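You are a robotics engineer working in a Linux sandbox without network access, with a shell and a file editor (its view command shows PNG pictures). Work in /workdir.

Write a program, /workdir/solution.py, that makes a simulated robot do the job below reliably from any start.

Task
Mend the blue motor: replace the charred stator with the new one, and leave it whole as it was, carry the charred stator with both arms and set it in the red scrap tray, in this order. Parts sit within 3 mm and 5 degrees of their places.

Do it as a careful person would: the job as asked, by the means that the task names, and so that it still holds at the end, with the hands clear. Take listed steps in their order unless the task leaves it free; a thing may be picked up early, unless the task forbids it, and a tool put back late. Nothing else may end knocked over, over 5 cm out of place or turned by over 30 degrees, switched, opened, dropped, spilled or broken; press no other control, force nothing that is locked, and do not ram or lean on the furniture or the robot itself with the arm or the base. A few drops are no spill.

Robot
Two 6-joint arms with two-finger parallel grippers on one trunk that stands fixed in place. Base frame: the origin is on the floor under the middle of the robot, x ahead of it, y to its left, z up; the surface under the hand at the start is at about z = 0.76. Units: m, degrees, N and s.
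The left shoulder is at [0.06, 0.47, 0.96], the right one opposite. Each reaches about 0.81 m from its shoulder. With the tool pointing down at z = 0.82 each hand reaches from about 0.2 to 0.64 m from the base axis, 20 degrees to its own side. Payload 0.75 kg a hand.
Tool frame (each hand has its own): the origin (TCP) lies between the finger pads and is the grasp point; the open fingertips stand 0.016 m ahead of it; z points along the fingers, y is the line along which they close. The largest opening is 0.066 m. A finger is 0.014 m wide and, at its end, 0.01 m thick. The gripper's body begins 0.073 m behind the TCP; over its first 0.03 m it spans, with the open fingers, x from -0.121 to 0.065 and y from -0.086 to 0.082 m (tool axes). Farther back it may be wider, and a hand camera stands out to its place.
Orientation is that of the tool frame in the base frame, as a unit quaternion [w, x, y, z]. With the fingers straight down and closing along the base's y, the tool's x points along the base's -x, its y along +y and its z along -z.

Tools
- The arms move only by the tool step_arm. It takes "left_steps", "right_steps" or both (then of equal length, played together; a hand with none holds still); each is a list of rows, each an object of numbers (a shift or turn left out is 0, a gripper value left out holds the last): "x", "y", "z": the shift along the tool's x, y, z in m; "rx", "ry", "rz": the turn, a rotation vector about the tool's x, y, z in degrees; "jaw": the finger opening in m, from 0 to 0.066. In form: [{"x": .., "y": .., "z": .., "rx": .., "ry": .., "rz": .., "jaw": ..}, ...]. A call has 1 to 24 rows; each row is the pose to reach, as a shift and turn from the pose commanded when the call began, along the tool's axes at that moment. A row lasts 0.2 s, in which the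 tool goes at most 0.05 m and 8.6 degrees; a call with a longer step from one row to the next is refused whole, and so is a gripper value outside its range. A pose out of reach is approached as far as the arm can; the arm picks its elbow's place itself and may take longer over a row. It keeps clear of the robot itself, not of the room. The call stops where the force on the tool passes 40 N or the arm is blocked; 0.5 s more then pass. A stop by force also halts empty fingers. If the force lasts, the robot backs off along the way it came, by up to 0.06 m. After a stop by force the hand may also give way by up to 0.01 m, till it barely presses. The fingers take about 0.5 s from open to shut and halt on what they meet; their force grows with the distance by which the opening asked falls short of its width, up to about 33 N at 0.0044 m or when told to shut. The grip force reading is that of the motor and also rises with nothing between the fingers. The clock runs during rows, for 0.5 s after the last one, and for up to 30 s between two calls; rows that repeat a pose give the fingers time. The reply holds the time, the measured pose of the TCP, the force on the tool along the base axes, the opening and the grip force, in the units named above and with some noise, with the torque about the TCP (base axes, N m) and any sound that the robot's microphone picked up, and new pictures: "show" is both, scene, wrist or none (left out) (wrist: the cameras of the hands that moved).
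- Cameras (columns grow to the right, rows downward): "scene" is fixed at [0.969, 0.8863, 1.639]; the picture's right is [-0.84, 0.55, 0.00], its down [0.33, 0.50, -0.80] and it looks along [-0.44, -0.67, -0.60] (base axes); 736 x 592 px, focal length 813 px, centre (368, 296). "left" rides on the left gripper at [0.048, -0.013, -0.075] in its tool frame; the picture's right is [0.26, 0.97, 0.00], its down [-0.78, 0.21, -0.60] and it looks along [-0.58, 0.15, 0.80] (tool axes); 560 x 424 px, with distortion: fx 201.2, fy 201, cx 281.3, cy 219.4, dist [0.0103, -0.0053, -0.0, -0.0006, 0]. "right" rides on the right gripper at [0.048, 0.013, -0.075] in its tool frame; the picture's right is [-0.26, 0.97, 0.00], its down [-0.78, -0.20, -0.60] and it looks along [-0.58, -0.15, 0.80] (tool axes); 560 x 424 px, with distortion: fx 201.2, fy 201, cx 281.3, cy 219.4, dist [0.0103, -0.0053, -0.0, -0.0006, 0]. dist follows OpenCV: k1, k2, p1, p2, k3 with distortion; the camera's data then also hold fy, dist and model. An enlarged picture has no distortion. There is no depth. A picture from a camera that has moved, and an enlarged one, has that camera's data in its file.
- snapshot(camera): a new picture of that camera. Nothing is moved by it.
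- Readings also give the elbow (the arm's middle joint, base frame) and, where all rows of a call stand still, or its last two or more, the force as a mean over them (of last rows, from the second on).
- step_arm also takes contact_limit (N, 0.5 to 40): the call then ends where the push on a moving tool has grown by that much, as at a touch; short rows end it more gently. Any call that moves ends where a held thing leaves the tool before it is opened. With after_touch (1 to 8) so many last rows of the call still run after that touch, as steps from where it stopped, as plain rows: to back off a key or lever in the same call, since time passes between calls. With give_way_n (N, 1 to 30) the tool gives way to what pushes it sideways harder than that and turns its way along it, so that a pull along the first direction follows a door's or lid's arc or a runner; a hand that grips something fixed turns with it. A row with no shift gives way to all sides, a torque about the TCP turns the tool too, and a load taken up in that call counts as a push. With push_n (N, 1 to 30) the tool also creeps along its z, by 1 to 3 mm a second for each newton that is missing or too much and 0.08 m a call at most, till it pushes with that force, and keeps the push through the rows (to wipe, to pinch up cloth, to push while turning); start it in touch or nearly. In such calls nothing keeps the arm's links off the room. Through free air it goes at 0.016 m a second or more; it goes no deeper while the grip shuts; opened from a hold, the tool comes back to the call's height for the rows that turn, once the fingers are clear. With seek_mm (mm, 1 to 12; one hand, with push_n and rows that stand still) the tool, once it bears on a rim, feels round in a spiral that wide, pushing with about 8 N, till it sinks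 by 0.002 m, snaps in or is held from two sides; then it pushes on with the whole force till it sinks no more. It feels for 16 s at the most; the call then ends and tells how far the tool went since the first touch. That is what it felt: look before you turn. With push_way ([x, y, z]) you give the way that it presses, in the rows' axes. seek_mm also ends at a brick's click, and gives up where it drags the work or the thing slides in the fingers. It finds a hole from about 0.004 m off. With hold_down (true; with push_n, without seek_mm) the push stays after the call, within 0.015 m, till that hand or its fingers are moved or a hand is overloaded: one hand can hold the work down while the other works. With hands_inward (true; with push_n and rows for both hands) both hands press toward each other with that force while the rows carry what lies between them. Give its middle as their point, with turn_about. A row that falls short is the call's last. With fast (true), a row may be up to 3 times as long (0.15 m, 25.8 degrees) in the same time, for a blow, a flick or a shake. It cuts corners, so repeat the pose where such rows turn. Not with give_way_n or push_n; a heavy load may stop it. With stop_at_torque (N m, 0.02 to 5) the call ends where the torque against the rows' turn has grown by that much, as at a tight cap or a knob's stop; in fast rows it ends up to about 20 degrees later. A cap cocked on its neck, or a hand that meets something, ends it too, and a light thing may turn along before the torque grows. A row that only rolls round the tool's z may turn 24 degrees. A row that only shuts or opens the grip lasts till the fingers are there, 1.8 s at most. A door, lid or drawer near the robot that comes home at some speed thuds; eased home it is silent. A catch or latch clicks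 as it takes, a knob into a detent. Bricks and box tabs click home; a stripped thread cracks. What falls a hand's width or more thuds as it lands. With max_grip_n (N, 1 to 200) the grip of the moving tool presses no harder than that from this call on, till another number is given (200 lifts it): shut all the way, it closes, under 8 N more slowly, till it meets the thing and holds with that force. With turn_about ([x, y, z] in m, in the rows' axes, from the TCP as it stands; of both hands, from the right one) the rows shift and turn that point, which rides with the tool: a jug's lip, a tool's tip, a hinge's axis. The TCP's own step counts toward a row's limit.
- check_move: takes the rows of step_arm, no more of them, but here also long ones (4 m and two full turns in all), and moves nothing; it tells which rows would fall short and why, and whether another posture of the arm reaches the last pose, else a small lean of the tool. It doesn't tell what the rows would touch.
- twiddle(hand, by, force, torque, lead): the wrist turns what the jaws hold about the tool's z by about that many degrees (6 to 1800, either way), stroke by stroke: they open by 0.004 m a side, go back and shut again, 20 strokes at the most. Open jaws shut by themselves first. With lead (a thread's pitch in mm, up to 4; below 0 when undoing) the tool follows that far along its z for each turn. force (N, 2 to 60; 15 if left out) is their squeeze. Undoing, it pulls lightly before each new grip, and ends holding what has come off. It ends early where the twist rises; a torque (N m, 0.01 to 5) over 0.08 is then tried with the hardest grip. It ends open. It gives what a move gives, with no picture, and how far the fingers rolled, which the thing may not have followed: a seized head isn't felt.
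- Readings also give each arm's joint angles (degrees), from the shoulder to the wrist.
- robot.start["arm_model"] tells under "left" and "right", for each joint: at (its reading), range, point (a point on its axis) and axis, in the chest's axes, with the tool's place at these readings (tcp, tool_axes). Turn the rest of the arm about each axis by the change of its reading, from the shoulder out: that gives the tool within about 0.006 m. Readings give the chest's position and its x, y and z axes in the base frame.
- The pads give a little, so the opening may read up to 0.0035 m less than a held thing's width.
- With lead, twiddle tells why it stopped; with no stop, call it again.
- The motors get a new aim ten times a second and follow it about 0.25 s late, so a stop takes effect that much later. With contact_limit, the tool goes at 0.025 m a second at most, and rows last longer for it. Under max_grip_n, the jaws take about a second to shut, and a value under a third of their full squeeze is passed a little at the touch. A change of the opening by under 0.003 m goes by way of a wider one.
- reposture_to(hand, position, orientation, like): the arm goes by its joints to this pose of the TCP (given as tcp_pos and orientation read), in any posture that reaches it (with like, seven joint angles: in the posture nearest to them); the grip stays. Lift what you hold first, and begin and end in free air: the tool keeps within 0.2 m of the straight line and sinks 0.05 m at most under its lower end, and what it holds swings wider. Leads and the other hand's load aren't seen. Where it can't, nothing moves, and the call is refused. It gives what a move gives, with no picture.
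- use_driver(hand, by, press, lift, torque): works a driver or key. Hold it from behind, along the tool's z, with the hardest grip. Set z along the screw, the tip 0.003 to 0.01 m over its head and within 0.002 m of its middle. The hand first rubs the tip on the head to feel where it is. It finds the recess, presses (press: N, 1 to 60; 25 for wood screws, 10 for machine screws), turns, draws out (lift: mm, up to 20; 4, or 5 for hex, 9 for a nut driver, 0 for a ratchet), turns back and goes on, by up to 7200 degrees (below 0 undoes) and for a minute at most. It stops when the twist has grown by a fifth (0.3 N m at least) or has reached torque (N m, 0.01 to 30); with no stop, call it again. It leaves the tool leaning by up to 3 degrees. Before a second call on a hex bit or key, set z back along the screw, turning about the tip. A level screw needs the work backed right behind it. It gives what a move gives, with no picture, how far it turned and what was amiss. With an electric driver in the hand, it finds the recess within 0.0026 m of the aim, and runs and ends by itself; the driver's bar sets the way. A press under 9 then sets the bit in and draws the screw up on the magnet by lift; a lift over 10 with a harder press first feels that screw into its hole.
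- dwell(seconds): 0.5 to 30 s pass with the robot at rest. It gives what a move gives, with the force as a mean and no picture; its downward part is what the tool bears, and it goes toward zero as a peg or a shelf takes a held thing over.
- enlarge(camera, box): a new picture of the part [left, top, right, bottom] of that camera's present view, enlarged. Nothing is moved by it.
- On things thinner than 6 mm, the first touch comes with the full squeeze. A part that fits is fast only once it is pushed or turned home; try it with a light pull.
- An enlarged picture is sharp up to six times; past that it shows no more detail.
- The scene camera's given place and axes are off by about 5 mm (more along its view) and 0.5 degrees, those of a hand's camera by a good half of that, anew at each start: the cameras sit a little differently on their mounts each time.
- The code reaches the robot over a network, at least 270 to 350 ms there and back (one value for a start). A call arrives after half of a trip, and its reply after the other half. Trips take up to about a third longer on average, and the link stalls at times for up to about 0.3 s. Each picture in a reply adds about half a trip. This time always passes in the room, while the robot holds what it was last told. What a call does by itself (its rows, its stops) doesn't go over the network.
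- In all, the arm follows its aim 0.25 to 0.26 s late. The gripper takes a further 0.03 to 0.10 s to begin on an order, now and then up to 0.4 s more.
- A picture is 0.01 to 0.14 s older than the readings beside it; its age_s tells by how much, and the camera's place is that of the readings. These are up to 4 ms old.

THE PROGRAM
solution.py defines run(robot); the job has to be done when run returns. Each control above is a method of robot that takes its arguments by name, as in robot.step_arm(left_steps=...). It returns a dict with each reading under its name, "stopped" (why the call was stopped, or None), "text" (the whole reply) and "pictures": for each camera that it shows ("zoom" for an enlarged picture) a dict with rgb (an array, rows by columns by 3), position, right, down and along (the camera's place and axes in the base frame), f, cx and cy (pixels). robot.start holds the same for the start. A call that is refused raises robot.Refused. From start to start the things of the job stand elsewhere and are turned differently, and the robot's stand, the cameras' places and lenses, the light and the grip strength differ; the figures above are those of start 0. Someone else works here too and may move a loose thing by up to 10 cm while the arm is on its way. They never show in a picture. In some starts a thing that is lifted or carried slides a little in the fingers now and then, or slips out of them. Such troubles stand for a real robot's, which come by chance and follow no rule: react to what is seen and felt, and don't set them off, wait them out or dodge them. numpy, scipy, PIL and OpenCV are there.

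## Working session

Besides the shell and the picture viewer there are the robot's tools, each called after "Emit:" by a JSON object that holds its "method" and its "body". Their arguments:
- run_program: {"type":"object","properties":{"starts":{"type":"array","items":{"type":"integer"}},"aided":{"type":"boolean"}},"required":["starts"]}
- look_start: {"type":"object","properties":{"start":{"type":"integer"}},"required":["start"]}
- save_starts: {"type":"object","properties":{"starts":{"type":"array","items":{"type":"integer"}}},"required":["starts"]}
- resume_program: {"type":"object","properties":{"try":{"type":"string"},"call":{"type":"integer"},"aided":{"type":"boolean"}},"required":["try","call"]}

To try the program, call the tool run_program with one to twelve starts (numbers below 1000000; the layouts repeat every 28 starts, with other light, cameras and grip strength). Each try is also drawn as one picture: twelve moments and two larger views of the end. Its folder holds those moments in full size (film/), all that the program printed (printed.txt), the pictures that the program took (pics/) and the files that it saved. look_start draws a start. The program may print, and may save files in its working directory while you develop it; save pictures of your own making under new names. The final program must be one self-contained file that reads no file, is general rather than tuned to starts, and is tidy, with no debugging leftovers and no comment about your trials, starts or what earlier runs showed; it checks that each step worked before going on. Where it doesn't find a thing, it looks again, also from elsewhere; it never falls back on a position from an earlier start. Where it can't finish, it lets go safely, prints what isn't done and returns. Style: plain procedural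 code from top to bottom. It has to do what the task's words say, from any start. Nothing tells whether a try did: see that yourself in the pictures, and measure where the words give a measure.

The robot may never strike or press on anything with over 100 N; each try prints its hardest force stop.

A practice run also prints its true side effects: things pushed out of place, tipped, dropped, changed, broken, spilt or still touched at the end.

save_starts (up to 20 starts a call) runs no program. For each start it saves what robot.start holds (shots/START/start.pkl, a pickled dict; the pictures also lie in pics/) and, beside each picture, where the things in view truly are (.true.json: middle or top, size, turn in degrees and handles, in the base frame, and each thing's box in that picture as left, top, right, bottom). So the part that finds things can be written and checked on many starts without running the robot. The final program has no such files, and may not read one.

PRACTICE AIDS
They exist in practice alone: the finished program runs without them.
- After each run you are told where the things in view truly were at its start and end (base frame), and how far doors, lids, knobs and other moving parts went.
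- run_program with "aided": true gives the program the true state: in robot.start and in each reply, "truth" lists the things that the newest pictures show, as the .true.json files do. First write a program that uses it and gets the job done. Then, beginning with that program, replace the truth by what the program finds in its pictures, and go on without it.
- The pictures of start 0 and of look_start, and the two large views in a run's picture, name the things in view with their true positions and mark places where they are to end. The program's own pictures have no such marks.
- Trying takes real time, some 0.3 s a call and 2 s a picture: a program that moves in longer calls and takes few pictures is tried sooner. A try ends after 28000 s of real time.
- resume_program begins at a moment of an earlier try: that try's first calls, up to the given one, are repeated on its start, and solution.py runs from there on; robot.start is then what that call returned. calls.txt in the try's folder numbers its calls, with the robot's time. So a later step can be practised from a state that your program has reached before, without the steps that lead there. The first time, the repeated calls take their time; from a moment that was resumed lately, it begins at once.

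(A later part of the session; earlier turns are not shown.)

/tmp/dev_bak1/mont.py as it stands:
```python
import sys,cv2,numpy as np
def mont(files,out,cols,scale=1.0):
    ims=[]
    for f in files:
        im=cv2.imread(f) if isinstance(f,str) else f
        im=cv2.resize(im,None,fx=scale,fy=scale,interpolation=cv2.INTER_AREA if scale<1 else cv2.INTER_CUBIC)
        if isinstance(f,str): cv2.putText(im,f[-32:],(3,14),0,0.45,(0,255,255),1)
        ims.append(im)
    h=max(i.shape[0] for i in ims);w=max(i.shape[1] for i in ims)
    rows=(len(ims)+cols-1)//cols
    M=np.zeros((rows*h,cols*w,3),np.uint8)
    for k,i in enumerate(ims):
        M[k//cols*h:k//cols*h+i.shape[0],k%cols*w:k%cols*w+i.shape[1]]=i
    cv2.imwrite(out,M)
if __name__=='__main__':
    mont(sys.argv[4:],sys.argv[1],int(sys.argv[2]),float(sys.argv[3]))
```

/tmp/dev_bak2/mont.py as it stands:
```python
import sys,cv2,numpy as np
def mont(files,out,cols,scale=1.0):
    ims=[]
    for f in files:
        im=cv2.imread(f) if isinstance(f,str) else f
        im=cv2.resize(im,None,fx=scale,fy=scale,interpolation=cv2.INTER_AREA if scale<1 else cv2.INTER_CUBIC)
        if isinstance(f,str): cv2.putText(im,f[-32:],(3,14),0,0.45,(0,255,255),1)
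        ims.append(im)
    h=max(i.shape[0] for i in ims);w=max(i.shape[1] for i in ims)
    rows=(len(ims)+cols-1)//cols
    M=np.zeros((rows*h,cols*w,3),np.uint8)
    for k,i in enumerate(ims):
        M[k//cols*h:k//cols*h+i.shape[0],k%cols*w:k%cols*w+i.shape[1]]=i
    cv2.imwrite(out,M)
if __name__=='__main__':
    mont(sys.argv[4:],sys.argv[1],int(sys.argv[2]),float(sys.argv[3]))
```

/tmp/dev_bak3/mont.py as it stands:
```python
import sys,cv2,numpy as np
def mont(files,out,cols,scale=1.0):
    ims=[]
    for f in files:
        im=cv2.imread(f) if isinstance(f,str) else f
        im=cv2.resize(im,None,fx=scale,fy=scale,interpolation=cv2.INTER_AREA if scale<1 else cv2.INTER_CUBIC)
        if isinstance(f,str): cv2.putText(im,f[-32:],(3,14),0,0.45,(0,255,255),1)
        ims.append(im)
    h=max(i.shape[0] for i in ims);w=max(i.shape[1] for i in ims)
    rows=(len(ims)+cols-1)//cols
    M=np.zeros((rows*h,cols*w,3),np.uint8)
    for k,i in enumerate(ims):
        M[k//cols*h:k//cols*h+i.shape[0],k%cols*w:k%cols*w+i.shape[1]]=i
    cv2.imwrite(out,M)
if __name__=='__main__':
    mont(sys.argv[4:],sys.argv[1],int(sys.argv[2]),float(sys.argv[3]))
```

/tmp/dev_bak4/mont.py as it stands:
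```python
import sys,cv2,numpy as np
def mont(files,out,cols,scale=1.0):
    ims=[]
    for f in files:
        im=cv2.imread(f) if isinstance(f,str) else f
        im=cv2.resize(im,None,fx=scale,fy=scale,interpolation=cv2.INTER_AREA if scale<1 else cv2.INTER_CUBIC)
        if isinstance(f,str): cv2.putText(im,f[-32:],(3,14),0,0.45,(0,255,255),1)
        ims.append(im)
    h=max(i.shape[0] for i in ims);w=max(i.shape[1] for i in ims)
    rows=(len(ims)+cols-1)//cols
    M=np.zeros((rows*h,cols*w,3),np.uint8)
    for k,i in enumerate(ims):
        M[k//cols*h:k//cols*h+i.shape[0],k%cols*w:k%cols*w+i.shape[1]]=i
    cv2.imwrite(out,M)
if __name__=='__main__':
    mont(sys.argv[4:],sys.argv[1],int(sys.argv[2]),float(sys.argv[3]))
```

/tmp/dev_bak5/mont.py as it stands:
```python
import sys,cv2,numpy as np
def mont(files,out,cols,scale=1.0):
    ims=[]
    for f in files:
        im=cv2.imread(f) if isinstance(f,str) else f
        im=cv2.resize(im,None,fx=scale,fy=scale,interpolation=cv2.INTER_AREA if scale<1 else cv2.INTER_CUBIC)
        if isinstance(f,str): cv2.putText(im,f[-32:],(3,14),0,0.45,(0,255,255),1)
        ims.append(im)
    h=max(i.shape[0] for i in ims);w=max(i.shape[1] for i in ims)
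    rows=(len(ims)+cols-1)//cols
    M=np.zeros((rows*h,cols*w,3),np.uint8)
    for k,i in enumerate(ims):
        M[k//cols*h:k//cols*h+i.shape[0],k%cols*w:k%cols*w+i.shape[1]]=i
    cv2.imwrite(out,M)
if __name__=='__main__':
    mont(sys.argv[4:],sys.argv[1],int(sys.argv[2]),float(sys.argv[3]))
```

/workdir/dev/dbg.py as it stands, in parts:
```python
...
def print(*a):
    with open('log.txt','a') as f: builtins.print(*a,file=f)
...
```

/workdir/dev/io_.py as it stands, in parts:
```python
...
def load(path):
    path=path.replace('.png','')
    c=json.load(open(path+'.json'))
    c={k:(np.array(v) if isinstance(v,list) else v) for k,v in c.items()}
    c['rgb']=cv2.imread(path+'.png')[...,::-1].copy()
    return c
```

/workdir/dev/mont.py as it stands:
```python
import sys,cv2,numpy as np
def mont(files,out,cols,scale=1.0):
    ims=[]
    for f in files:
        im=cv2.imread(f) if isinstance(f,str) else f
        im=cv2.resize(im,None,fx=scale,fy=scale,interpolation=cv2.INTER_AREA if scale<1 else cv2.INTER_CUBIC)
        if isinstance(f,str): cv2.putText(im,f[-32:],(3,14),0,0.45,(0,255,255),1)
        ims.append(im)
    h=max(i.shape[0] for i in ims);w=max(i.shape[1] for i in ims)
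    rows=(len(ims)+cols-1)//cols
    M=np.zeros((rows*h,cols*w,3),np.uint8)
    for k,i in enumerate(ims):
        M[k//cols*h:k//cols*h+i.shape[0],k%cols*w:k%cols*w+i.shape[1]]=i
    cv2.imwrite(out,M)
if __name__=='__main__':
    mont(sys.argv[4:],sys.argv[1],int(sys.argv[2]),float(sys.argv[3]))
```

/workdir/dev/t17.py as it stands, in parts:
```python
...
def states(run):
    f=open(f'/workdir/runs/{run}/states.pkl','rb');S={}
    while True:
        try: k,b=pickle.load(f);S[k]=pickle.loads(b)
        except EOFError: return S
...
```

```bash
cd /workdir; cat dev/dbg.py dev/mk.sh dev/final.sh dev/s2.sh dev/st.sh; ls dev runs | tail -150 | tr '\n' ' '
```

```text
# ---- development only
np.set_printoptions(precision=4,suppress=True,linewidth=200)
TRUTH={};COUNT=[0]
TOP,BOT,CH,NEW,REST_,TRAY_='blue fan top cover','blue fan bottom cover','charred stator','new stator','stator rest','red scrap tray'
NAMES={'motor':TOP,'cover':TOP,'housing':BOT,'charred stator':CH,'new stator':NEW,'rest':REST_,'tray':TRAY_}
import builtins,pickle,base64
def print(*a):
    with open('log.txt','a') as f: builtins.print(*a,file=f)
def log_reply(r):
    for t in r.get('truth') or []: TRUTH[t['name']]=t
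    if r.get('stopped'): print('   STOP',r['time'],r['stopped'][:200])
    for l in r.get('text','').split('\n'):
        if l and not re.match(r'(time|left_|right_|chest|left joints|right joints|picture|truth|stops so|stopped in)',l): r.get('time') and print('   TEXT',r['time'],l[:200])
def tfoot(n):
    t=TRUTH[n];return np.array([t['centre'][0],t['centre'][1],t['centre'][2]-t['size'][2]/2])
def tline(*names):
    return ' | '.join(f"{n.replace('blue fan ','').replace('stator rest','rest')[:4]} {tfoot(n)} y{TRUTH[n].get('yaw'):.0f} t{TRUTH[n].get('tilt')}" for n in names if n in TRUTH)
def tr(*names): print('     T',tline(*names))
def force(h): return np.array(now[h+'_wrist_force'])
def rep(h,tag='',*more):
    p,R=true_tool(h)
    print(f"{tag} {h[0]} t={now['time']} p={p} a={wrist_angles(h,(p,R)).round().astype(int)} F={force(h).round().astype(int)} o={opening(h)} lag={((aim[h][0]-p)*1000).round().astype(int)} w={now[h+'_joint angles'][5]:.0f}",*more)
def log_glide(load):
    print(f"  g {CALLS[0]} {carried(load)}",*[f"{h[0]} F{force(h).round().astype(int)} lag{((aim[h][0]-tool(h)[0])*1000).round().astype(int)} o{opening(h)*1000:.1f}" for h in load['hands']],'T',tline(NAMES[load['name']],BOT))
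def log_found(name,pose):
    print('   FOUND',name,pose[0],f'y{yaw_of(pose):.1f} t{lean_of(pose):.1f}','T',tline(NAMES[name.replace('gripped ','')]))
def shape_name(shape): return next((k for k,v in dict(motor=MOTOR,cover=COVER,housing=HOUSING,stator=STATOR,seated=SEATED,rest=REST,tray=TRAY).items() if v is shape),'fingers')
def show(view,items,tag='',*info):
    if tag=='fingers': return
    tag=('hand ' if 'dist' in view else 'scene ')+tag
    COUNT[0]+=1;scale=1.15 if view['rgb'].shape[1]<600 else 0.88
    im=cv2.resize(view['rgb'][...,::-1],None,fx=scale,fy=scale,interpolation=cv2.INTER_CUBIC)
    for k,(shape,pose) in enumerate(items):
        pts=outline(view,shape,pose)[0]
        for u in (project(view,placed(pose,pts))+0.5)*scale-0.5: cv2.circle(im,tuple(int(round(x*8)) for x in u),8,[(0,255,0),(0,255,255),(255,0,255),(255,255,0)][k%4],-1,cv2.LINE_AA,3)
    txt=f"{COUNT[0]} c{CALLS[0]} {tag} "+' '.join(f'{x:.2f}' for x in info)
    cv2.putText(im,txt,(3,im.shape[0]-8),0,0.55,(0,0,0),3);cv2.putText(im,txt,(3,im.shape[0]-8),0,0.55,(0,255,255),1)
    cv2.imwrite(f'v{COUNT[0]:03d}.jpg',im,[1,88])
    print('   V',txt,*[f'{p[0]} lean {np.degrees(p[1][:2,2]).round(1)}' for s,p in items])
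RESUME=None;CALLS=[0]
class Proxy:
    def __init__(s,robot,n=0): s.robot=robot;s.n=n;s.start=robot.start;s.Refused=robot.Refused
    def __getattr__(s,name):
        def f(**kw):
            blob=pickle.dumps(dict(places=places,homes=homes,aim=aim,mount=mount,slant=slant,world={k:v for k,v in world.items() if k!='view'},TRUTH=TRUTH,COUNT=COUNT[0]))
            with open('states.pkl','ab') as o: pickle.dump((s.n,blob),o)
            s.n+=1;CALLS[0]=s.n
            return getattr(s.robot,name)(**kw)
        return f
def mark(tag): print(f'== {tag} call {CALLS[0]} t={now["time"]}',tline(TOP,BOT,CH,NEW,REST_,TRAY_))
def resume(robot):
    n,blob=RESUME;st=pickle.loads(base64.b64decode(blob))
    aim.update(st['aim']);mount.update(st['mount']);slant.update(st['slant']);TRUTH.update(st['TRUTH']);COUNT[0]=st['COUNT'];world.update(dict(heard='',round=0),**st['world']);places.update(st.get('places',{}));homes.update(st.get('homes',{}));CALLS[0]=n;note(robot.start)
    return Proxy(robot,n)
def begin(robot): return Proxy(robot)
def job_from(robot,name):
    robot=resume(robot);names=[s.__name__ for s,_ in JOB]
    for step,_ in JOB[names.index(name):]:
        if not see_through(robot,step): print('FAILED');return
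    mark('end')
#!/bin/bash
cd /workdir/dev; cat p[0-9]_*.py dbg.py "$@" > ../solution.py; python3 -m py_compile ../solution.py
#!/bin/bash
# clean build: no debug lines
cd /workdir/dev; python3 - <<'P'
import glob,re
parts=[''.join(l for l in open(f) if not l.rstrip().endswith('#D')).strip('\n') for f in sorted(glob.glob('p[0-9]_*.py'))]
open('../solution.py','w').write('\n\n\n'.join(parts)+'\n')
P
python3 -m py_compile ../solution.py; python3 -m pyflakes ../solution.py 2>/dev/null; wc -l ../solution.py
#!/bin/bash
# s2.sh PREFIX: compact steps and troubles
cd /workdir; dev/st.sh $(ls runs | grep ^$1) | python3 -c "
import sys,re
for l in sys.stdin:
    if l.startswith('##'): print(l.strip(),end=' '); continue
    out=[];last=None;n=0;tr=False
    for it in l.strip().split(';'):
        m=re.match(r'([a-z_]+)@(\d+)',it)
        if m:
            if m[1]==last:
                n+=1
                if n==2 and not tr: out.append('|'+m[1][:9]); tr=True
                if n>=2: out.append('+'+m[2])
            else: n=0;tr=False
            last=m[1];at=m[2]
        elif 'heard: pop' in it or 'heard: snap' in it or 'left over' in it or not it.strip(): continue
        else:
            if not tr: out.append('|'+last[:9]+'@'+at); tr=True
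            out.append('['+it.strip()[:70]+']')
    print(' '.join(out),'END',last,at)
"
#!/bin/bash
# st.sh RUN...: steps and troubles in one paragraph
for r in "$@"; do echo "## $r"; grep -E "^==|STOP|TEXT|FAIL|Error|Trouble|Not done|left over|aren" /workdir/runs/$r/log.txt | grep -vE "^== (gripped|over|pop|cover)" | sed -E 's/^== ([a-z_]+) call ([0-9]+).*/\1@\2/; s/ +/ /g; s/TEXT [0-9.]+ //; s/(left over -?[0-9]\.[0-9]{3})[0-9e-]*/\1/' | cut -c1-150 | tr '\n' ';' ; echo; done
p0_head.py p1_vision.py p2_camera.py p3_motion.py p4_look.py p5_hands.py p6_job.py res.py s2.sh st.sh t1.py t10.py t11.py t12.py t13.py t14.py t15.py t16.py t17.py t2.py t3.py t4.py t5.py t6.py t7.py t8.py t9.py tab.py vs.py vt.py x1.py x2.py x3.py x4.py x5.py x6.py x7.py x8.py x9.py xlib.py  runs: 003_start9 004_start9 005_start10 006_start7 007_start10 008_start10 009_start10 010_start10 011_start11 011_start16 011_start22 011_start27 011_start7 011_start8 012_start7 013_start7 014_start7 015_start7 016_start7 017_start7 018_start0 019_start7 020_start7 021_start8 022_start8 023_start7 024_start0 024_start1 024_start10 024_start13 024_start14 024_start19 024_start2 024_start23 024_start4 024_start5 024_start6 024_start7 025_start8 026_start8 027_start0 027_start13 027_start17 027_start22 027_start5 027_start8 028_start0 028_start8 029_start0 029_start8 030_start0 031_start0 031_start8 032_start8 033_start8 034_start1 034_start11 034_start16 034_start27 034_start5 034_start9 035_start27 036_start27 037_start27 038_start27 039_start27 039_start30 039_start31 039_start40 039_start43 039_start44 039_start46 039_start48 039_start49 039_start5 039_start52 039_start53 040_start44 041_start44 042_start33 042_start36 042_start37 042_start38 042_start42 042_start45 042_start47 042_start51 042_start71 042_start72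 042_start76 042_start77 043_start12 043_start18 043_start24 043_start25 043_start26 043_start28 043_start3 043_start33 043_start49 043_start71 043_start72 043_start76 044_start28 045_start28 046_start28 047_start28 048_start28 
```

```bash
cd /workdir; cp -r dev /tmp/dev_bak6; dev/mk.sh e0.py; wc -l solution.py; cat dev/e0.py | wc -l
```

```text
1638 solution.py
1
```

Emit:
{"method": "run_program", "body": {"starts": [24,100,101,102,103,104,105,106,107,108,109,110], "aided": true}}

```text
start 24: the program ran to its end; ended at 830 s after 506 calls; force stops 0; side effects: none; picture: runs/049_start24/film.png
truly, at the start (base frame, m): blue fan bottom cover middle [0.503, -0.196, 0.778], turned -97.0 degrees; new stator middle [0.511, 0.019, 0.853], turned -111.0 degrees; blue fan top cover middle [0.503, -0.196, 0.818], turned -97.0 degrees; charred stator middle [0.503, -0.196, 0.837], turned -97.0 degrees; scrap top [0.51, 0.254, 0.764], turned -94.0 degrees; stator rest middle [0.511, 0.019, 0.775], turned -111.0 degrees; red scrap tray middle [0.51, 0.254, 0.777], turned -94.0 degrees; wire brush middle [0.685, 0.17, 0.78], turned 87.0 degrees; tare key middle [0.704, -0.142, 0.781], slid to -0.0 (shut 0.0, open 0.002)
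truly, at the end (base frame, m): blue fan bottom cover middle [0.504, -0.195, 0.778], turned -99.0 degrees; new stator middle [0.504, -0.195, 0.837], turned -100.0 degrees; blue fan top cover middle [0.504, -0.195, 0.818], turned -99.0 degrees; charred stator middle [0.492, 0.224, 0.836], turned -89.0 degrees; scrap top [0.505, 0.248, 0.764], turned -96.0 degrees; red scrap tray middle [0.505, 0.248, 0.777], turned -96.0 degrees
truly, parts that move: tare key slides from 0 (shut) to 2 (open) mm: -0 at the start, -0 to -0 on the way, -0 at the end; turn counter turns from 0 (shut) to 360 (open) degrees: 0 at the start, 0 to 0 on the way, 0 at the end

start 100: the program ran to its end; ended at 940 s after 546 calls; force stops 1, the hardest at 40 N; side effects: none; picture: runs/049_start100/film.png
truly, at the start (base frame, m): blue fan bottom cover middle [0.585, -0.268, 0.778], turned -109.0 degrees; new stator middle [0.571, -0.017, 0.853], turned -76.0 degrees; blue fan top cover middle [0.585, -0.268, 0.818], turned -109.0 degrees; charred stator middle [0.585, -0.268, 0.837], turned -109.0 degrees; scrap top [0.616, 0.275, 0.764], turned -92.0 degrees; stator rest middle [0.571, -0.017, 0.775], turned -76.0 degrees; red scrap tray middle [0.616, 0.275, 0.777], turned -92.0 degrees
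truly, at the end (base frame, m): blue fan bottom cover middle [0.586, -0.267, 0.778], turned -112.0 degrees; new stator middle [0.587, -0.267, 0.837], turned -109.0 degrees; blue fan top cover middle [0.586, -0.267, 0.818], turned -110.0 degrees; charred stator middle [0.606, 0.256, 0.836], turned -91.0 degrees; scrap top [0.618, 0.278, 0.764], turned -91.0 degrees; red scrap tray middle [0.618, 0.278, 0.777], turned -91.0 degrees
truly, parts that move: tare key slides from 0 (shut) to 2 (open) mm: -0 at the start, -0 to -0 on the way, -0 at the end; turn counter turns from 0 (shut) to 360 (open) degrees: 0 at the start, 0 to 0 on the way, 0 at the end

start 101: the program ran to its end; ended at 785 s after 478 calls; force stops 1, the hardest at 40 N; side effects: none; picture: runs/049_start101/film.png
truly, at the start (base frame, m): blue fan bottom cover middle [0.56, -0.219, 0.778], turned -89.0 degrees; new stator middle [0.558, -0.013, 0.853], turned -81.0 degrees; blue fan top cover middle [0.56, -0.219, 0.818], turned -89.0 degrees; charred stator middle [0.559, -0.219, 0.837], turned -89.0 degrees; scrap top [0.572, 0.24, 0.764], turned -86.0 degrees; stator rest middle [0.558, -0.013, 0.775], turned -81.0 degrees; red scrap tray middle [0.572, 0.24, 0.777], turned -86.0 degrees; wire brush middle [0.735, 0.12, 0.78], turned 87.0 degrees
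truly, at the end (base frame, m): blue fan bottom cover middle [0.561, -0.218, 0.778], turned -92.0 degrees; new stator middle [0.561, -0.218, 0.837], turned -92.0 degrees; blue fan top cover middle [0.561, -0.218, 0.818], turned -92.0 degrees; charred stator middle [0.569, 0.217, 0.836], turned -66.0 degrees; scrap top [0.578, 0.24, 0.764], turned -85.0 degrees; red scrap tray middle [0.578, 0.24, 0.777], turned -85.0 degrees
truly, parts that move: tare key slides from 0 (shut) to 2 (open) mm: -0 at the start, -0 to -0 on the way, -0 at the end; combination pliers handle turns from 0 (shut) to 32 (open) degrees: 0 at the start, 0 to 0 on the way, 0 at the end; turn counter turns from 0 (shut) to 360 (open) degrees: 0 at the start, 0 to 0 on the way, 0 at the end

start 102: the program ran to its end; ended at 758 s after 453 calls; force stops 0; side effects: none; picture: runs/049_start102/film.png
truly, at the start (base frame, m): blue fan bottom cover middle [0.472, -0.22, 0.778], turned -77.0 degrees; new stator middle [0.557, -0.005, 0.853], turned -78.0 degrees; blue fan top cover middle [0.472, -0.22, 0.818], turned -77.0 degrees; charred stator middle [0.472, -0.22, 0.837], turned -77.0 degrees; scrap top [0.527, 0.293, 0.764], turned -105.0 degrees; stator rest middle [0.557, -0.005, 0.775], turned -78.0 degrees
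truly, at the end (base frame, m): blue fan bottom cover middle [0.47, -0.219, 0.778], turned -79.0 degrees; new stator middle [0.47, -0.219, 0.837], turned -79.0 degrees; blue fan top cover middle [0.47, -0.219, 0.818], turned -79.0 degrees; charred stator middle [0.515, 0.272, 0.836], turned -56.0 degrees; scrap top [0.527, 0.29, 0.764], turned -104.0 degrees; red scrap tray middle [0.527, 0.29, 0.777], turned -104.0 degrees
truly, parts that move: tare key slides from 0 (shut) to 2 (open) mm: -0 at the start, -0 to -0 on the way, -0 at the end; turn counter turns from 0 (shut) to 360 (open) degrees: 0 at the start, 0 to 0 on the way, 0 at the end

start 103: the program ran to its end; ended at 1124 s after 678 calls; force stops 0; side effects: none; picture: runs/049_start103/film.png
truly, at the start (base frame, m): blue fan bottom cover middle [0.56, -0.247, 0.778], turned -93.0 degrees; new stator middle [0.521, -0.017, 0.853], turned -75.0 degrees; blue fan top cover middle [0.56, -0.247, 0.818], turned -93.0 degrees; charred stator middle [0.56, -0.247, 0.837], turned -93.0 degrees; scrap top [0.575, 0.21, 0.764], turned -99.0 degrees; stator rest middle [0.521, -0.017, 0.775], turned -75.0 degrees; red scrap tray middle [0.575, 0.21, 0.777], turned -99.0 degrees; wire brush middle [0.735, 0.12, 0.78], turned 87.0 degrees
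truly, at the end (base frame, m): blue fan bottom cover middle [0.565, -0.255, 0.778], turned -91.0 degrees; new stator middle [0.565, -0.255, 0.837], turned -93.0 degrees; blue fan top cover middle [0.565, -0.255, 0.818], turned -92.0 degrees; charred stator middle [0.561, 0.188, 0.836], turned -52.0 degrees; scrap top [0.575, 0.211, 0.764], turned -99.0 degrees; red scrap tray middle [0.575, 0.211, 0.777], turned -99.0 degrees
truly, parts that move: tare key slides from 0 (shut) to 2 (open) mm: -0 at the start, -0 to -0 on the way, -0 at the end; turn counter turns from 0 (shut) to 360 (open) degrees: 0 at the start, 0 to 0 on the way, 0 at the end

start 104: the program ran to its end; ended at 284 s after 204 calls; force stops 0; side effects: none; picture: runs/049_start104/film.png
truly, at the start (base frame, m): blue fan bottom cover middle [0.562, -0.219, 0.778], turned -88.0 degrees; new stator middle [0.531, -0.028, 0.853], turned -84.0 degrees; blue fan top cover middle [0.562, -0.219, 0.818], turned -88.0 degrees; charred stator middle [0.562, -0.219, 0.837], turned -88.0 degrees; scrap top [0.57, 0.224, 0.764], turned -91.0 degrees; stator rest middle [0.531, -0.028, 0.775], turned -84.0 degrees; red scrap tray middle [0.57, 0.224, 0.777], turned -91.0 degrees; black cone middle [0.51, -0.88, 0.778], turned -90.0 degrees; cone holder middle [0.54, -0.88, 0.768], turned 0.0 degrees; sample former set middle [0.59, -0.785, 0.823], turned -90.0 degrees; brass thumb nut middle [0.57, -0.88, 0.783], turned -90.0 degrees
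truly, at the end (base frame, m): blue fan bottom cover middle [0.491, -0.248, 0.778], turned -79.0 degrees; new stator middle [0.589, 0.009, 0.853], turned -76.0 degrees; blue fan top cover middle [0.491, -0.248, 0.818], turned -79.0 degrees; charred stator middle [0.491, -0.248, 0.837], turned -74.0 degrees; scrap top [0.568, 0.284, 0.764], turned -92.0 degrees; red scrap tray middle [0.568, 0.284, 0.777], turned -92.0 degrees
truly, parts that move: tare key slides from 0 (shut) to 2 (open) mm: -0 at the start, -0 to -0 on the way, -0 at the end

start 105: the program ran to its end; ended at 781 s after 474 calls; force stops 0; side effects: none; picture: runs/049_start105/film.png
truly, at the start (base frame, m): blue fan bottom cover middle [0.561, -0.223, 0.778], turned -89.0 degrees; new stator middle [0.557, -0.002, 0.853], turned -98.0 degrees; blue fan top cover middle [0.561, -0.223, 0.818], turned -89.0 degrees; charred stator middle [0.561, -0.223, 0.837], turned -89.0 degrees; scrap top [0.585, 0.238, 0.764], turned -88.0 degrees; stator rest middle [0.557, -0.002, 0.775], turned -98.0 degrees; red scrap tray middle [0.585, 0.238, 0.777], turned -88.0 degrees; tare key middle [0.754, -0.192, 0.781], slid to -0.0 (shut 0.0, open 0.002); wire brush middle [0.735, 0.12, 0.78], turned 87.0 degrees
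truly, at the end (base frame, m): blue fan bottom cover middle [0.563, -0.221, 0.778], turned -90.0 degrees; new stator middle [0.563, -0.221, 0.837], turned -89.0 degrees; blue fan top cover middle [0.563, -0.221, 0.818], turned -90.0 degrees; charred stator middle [0.574, 0.208, 0.836], turned -68.0 degrees; scrap top [0.583, 0.231, 0.764], turned -88.0 degrees; red scrap tray middle [0.583, 0.231, 0.777], turned -88.0 degrees
truly, parts that move: tare key slides from 0 (shut) to 2 (open) mm: -0 at the start, -0 to -0 on the way, -0 at the end; turn counter turns from 0 (shut) to 360 (open) degrees: 0 at the start, 0 to 0 on the way, 0 at the end

start 106: the program ran to its end; ended at 752 s after 442 calls; force stops 0; side effects: none; picture: runs/049_start106/film.png
truly, at the start (base frame, m): blue fan bottom cover middle [0.511, -0.199, 0.778], turned -94.0 degrees; new stator middle [0.508, 0.046, 0.853], turned -112.0 degrees; blue fan top cover middle [0.511, -0.199, 0.818], turned -94.0 degrees; charred stator middle [0.511, -0.199, 0.837], turned -94.0 degrees; scrap top [0.541, 0.29, 0.764], turned -86.0 degrees; stator rest middle [0.508, 0.046, 0.775], turned -112.0 degrees; red scrap tray middle [0.541, 0.29, 0.777], turned -86.0 degrees; tare key middle [0.704, -0.142, 0.781], slid to -0.0 (shut 0.0, open 0.002); wire brush middle [0.685, 0.17, 0.78], turned 87.0 degrees; grey fan top cover middle [0.758, -0.378, 0.833], turned 130.0 degrees; grey fan stator middle [0.758, -0.378, 0.853], turned 130.0 degrees
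truly, at the end (base frame, m): blue fan bottom cover middle [0.513, -0.198, 0.778], turned -97.0 degrees; new stator middle [0.513, -0.198, 0.837], turned -97.0 degrees; blue fan top cover middle [0.513, -0.198, 0.818], turned -97.0 degrees; charred stator middle [0.531, 0.261, 0.836], turned -75.0 degrees; scrap top [0.538, 0.284, 0.764], turned -87.0 degrees; red scrap tray middle [0.538, 0.284, 0.777], turned -87.0 degrees; stator rest middle [0.513, 0.049, 0.775], turned -110.0 degrees
truly, parts that move: tare key slides from 0 (shut) to 2 (open) mm: -0 at the start, -0 to -0 on the way, -0 at the end; turn counter turns from 0 (shut) to 360 (open) degrees: 0 at the start, 0 to 0 on the way, 0 at the end; combination pliers handle turns from 0 (shut) to 32 (open) degrees: 0 at the start, 0 to 0 on the way, 0 at the end

start 107: the program ran to its end; ended at 912 s after 554 calls; force stops 1, the hardest at 40 N; side effects: none; picture: runs/049_start107/film.png
truly, at the start (base frame, m): blue fan bottom cover middle [0.537, -0.216, 0.778], turned -91.0 degrees; new stator middle [0.585, 0.0, 0.853], turned -89.0 degrees; blue fan top cover middle [0.537, -0.216, 0.818], turned -91.0 degrees; charred stator middle [0.537, -0.216, 0.837], turned -91.0 degrees; scrap top [0.552, 0.241, 0.764], turned -91.0 degrees; stator rest middle [0.585, 0.0, 0.775], turned -89.0 degrees; red scrap tray middle [0.552, 0.241, 0.777], turned -91.0 degrees
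truly, at the end (base frame, m): blue fan bottom cover middle [0.541, -0.219, 0.778], turned -95.0 degrees; new stator middle [0.541, -0.219, 0.837], turned -95.0 degrees; blue fan top cover middle [0.541, -0.219, 0.818], turned -96.0 degrees; charred stator middle [0.542, 0.217, 0.836], turned -67.0 degrees; scrap top [0.551, 0.24, 0.764], turned -90.0 degrees; red scrap tray middle [0.551, 0.24, 0.777], turned -90.0 degrees
truly, parts that move: tare key slides from 0 (shut) to 2 (open) mm: -0 at the start, -0 to -0 on the way, -0 at the end; turn counter turns from 0 (shut) to 360 (open) degrees: 0 at the start, 0 to 0 on the way, 0 at the end

start 108: the program ran to its end; ended at 965 s after 589 calls; force stops 0; side effects: none; picture: runs/049_start108/film.png
truly, at the start (base frame, m): blue fan bottom cover middle [0.503, -0.196, 0.778], turned -97.0 degrees; new stator middle [0.511, 0.019, 0.853], turned -111.0 degrees; blue fan top cover middle [0.503, -0.196, 0.818], turned -97.0 degrees; charred stator middle [0.503, -0.196, 0.837], turned -97.0 degrees; scrap top [0.51, 0.254, 0.764], turned -94.0 degrees; stator rest middle [0.511, 0.019, 0.775], turned -111.0 degrees; red scrap tray middle [0.51, 0.254, 0.777], turned -94.0 degrees; wire brush middle [0.685, 0.17, 0.78], turned 87.0 degrees
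truly, at the end (base frame, m): blue fan bottom cover middle [0.505, -0.195, 0.778], turned -99.0 degrees; new stator middle [0.505, -0.195, 0.837], turned -100.0 degrees; blue fan top cover middle [0.505, -0.195, 0.818], turned -99.0 degrees; charred stator middle [0.492, 0.222, 0.836], turned -78.0 degrees; scrap top [0.506, 0.246, 0.764], turned -95.0 degrees; red scrap tray middle [0.506, 0.246, 0.777], turned -95.0 degrees
truly, parts that move: tare key slides from 0 (shut) to 2 (open) mm: -0 at the start, -0 to -0 on the way, -0 at the end; turn counter turns from 0 (shut) to 360 (open) degrees: 0 at the start, 0 to 0 on the way, 0 at the end; combination pliers handle turns from 0 (shut) to 32 (open) degrees: 0 at the start, 0 to 0 on the way, 0 at the end

start 109: the program ran to its end; ended at 855 s after 539 calls; force stops 0; side effects: none; picture: runs/049_start109/film.png
truly, at the start (base frame, m): blue fan bottom cover middle [0.501, -0.182, 0.778], turned -81.0 degrees; new stator middle [0.529, 0.039, 0.853], turned -78.0 degrees; blue fan top cover middle [0.501, -0.182, 0.818], turned -81.0 degrees; charred stator middle [0.501, -0.182, 0.837], turned -81.0 degrees; scrap top [0.54, 0.283, 0.764], turned -98.0 degrees; stator rest middle [0.529, 0.039, 0.775], turned -78.0 degrees; red scrap tray middle [0.54, 0.283, 0.777], turned -98.0 degrees; wire brush middle [0.685, 0.17, 0.78], turned 87.0 degrees; tare key middle [0.704, -0.142, 0.781], slid to -0.0 (shut 0.0, open 0.002)
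truly, at the end (base frame, m): blue fan bottom cover middle [0.505, -0.188, 0.778], turned -85.0 degrees; new stator middle [0.505, -0.188, 0.837], turned -84.0 degrees; blue fan top cover middle [0.505, -0.188, 0.818], turned -85.0 degrees; charred stator middle [0.525, 0.259, 0.836], turned -52.0 degrees; scrap top [0.538, 0.28, 0.764], turned -99.0 degrees; red scrap tray middle [0.538, 0.28, 0.777], turned -99.0 degrees
truly, parts that move: tare key slides from 0 (shut) to 2 (open) mm: -0 at the start, -0 to -0 on the way, -0 at the end; turn counter turns from 0 (shut) to 360 (open) degrees: 0 at the start, 0 to 0 on the way, 0 at the end

start 110: the program ran to its end; ended at 933 s after 566 calls; force stops 1, the hardest at 40 N; side effects: none; picture: runs/049_start110/film.png
truly, at the start (base frame, m): blue fan bottom cover middle [0.509, -0.202, 0.778], turned -95.0 degrees; new stator middle [0.528, 0.018, 0.853], turned -56.0 degrees; blue fan top cover middle [0.509, -0.202, 0.818], turned -95.0 degrees; charred stator middle [0.509, -0.202, 0.837], turned -95.0 degrees; scrap top [0.538, 0.263, 0.764], turned -85.0 degrees; stator rest middle [0.528, 0.018, 0.775], turned -56.0 degrees; grey fan top cover middle [0.758, -0.378, 0.833], turned 130.0 degrees; grey fan stator middle [0.758, -0.378, 0.853], turned 130.0 degrees; grey fan bottom cover middle [0.758, -0.378, 0.794], turned 130.0 degrees; tare key middle [0.704, -0.142, 0.781], slid to -0.0 (shut 0.0, open 0.002); red scrap tray middle [0.538, 0.263, 0.777], turned -85.0 degrees; notebook middle [0.79, -0.341, 0.768], turned 50.0 degrees
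truly, at the end (base frame, m): blue fan bottom cover middle [0.512, -0.203, 0.778], turned -95.0 degrees; new stator middle [0.512, -0.203, 0.837], turned -94.0 degrees; blue fan top cover middle [0.512, -0.203, 0.818], turned -95.0 degrees; charred stator middle [0.535, 0.246, 0.836], turned -70.0 degrees; scrap top [0.542, 0.27, 0.764], turned -84.0 degrees; red scrap tray middle [0.542, 0.27, 0.777], turned -84.0 degrees
truly, parts that move: tare key slides from 0 (shut) to 2 (open) mm: -0 at the start, -0 to -0 on the way, -0 at the end; turn counter turns from 0 (shut) to 360 (open) degrees: 0 at the start, 0 to 0 on the way, 0 at the end; combination pliers handle turns from 0 (shut) to 32 (open) degrees: 0 at the start, 0 to 0 on the way, 0 at the end
```

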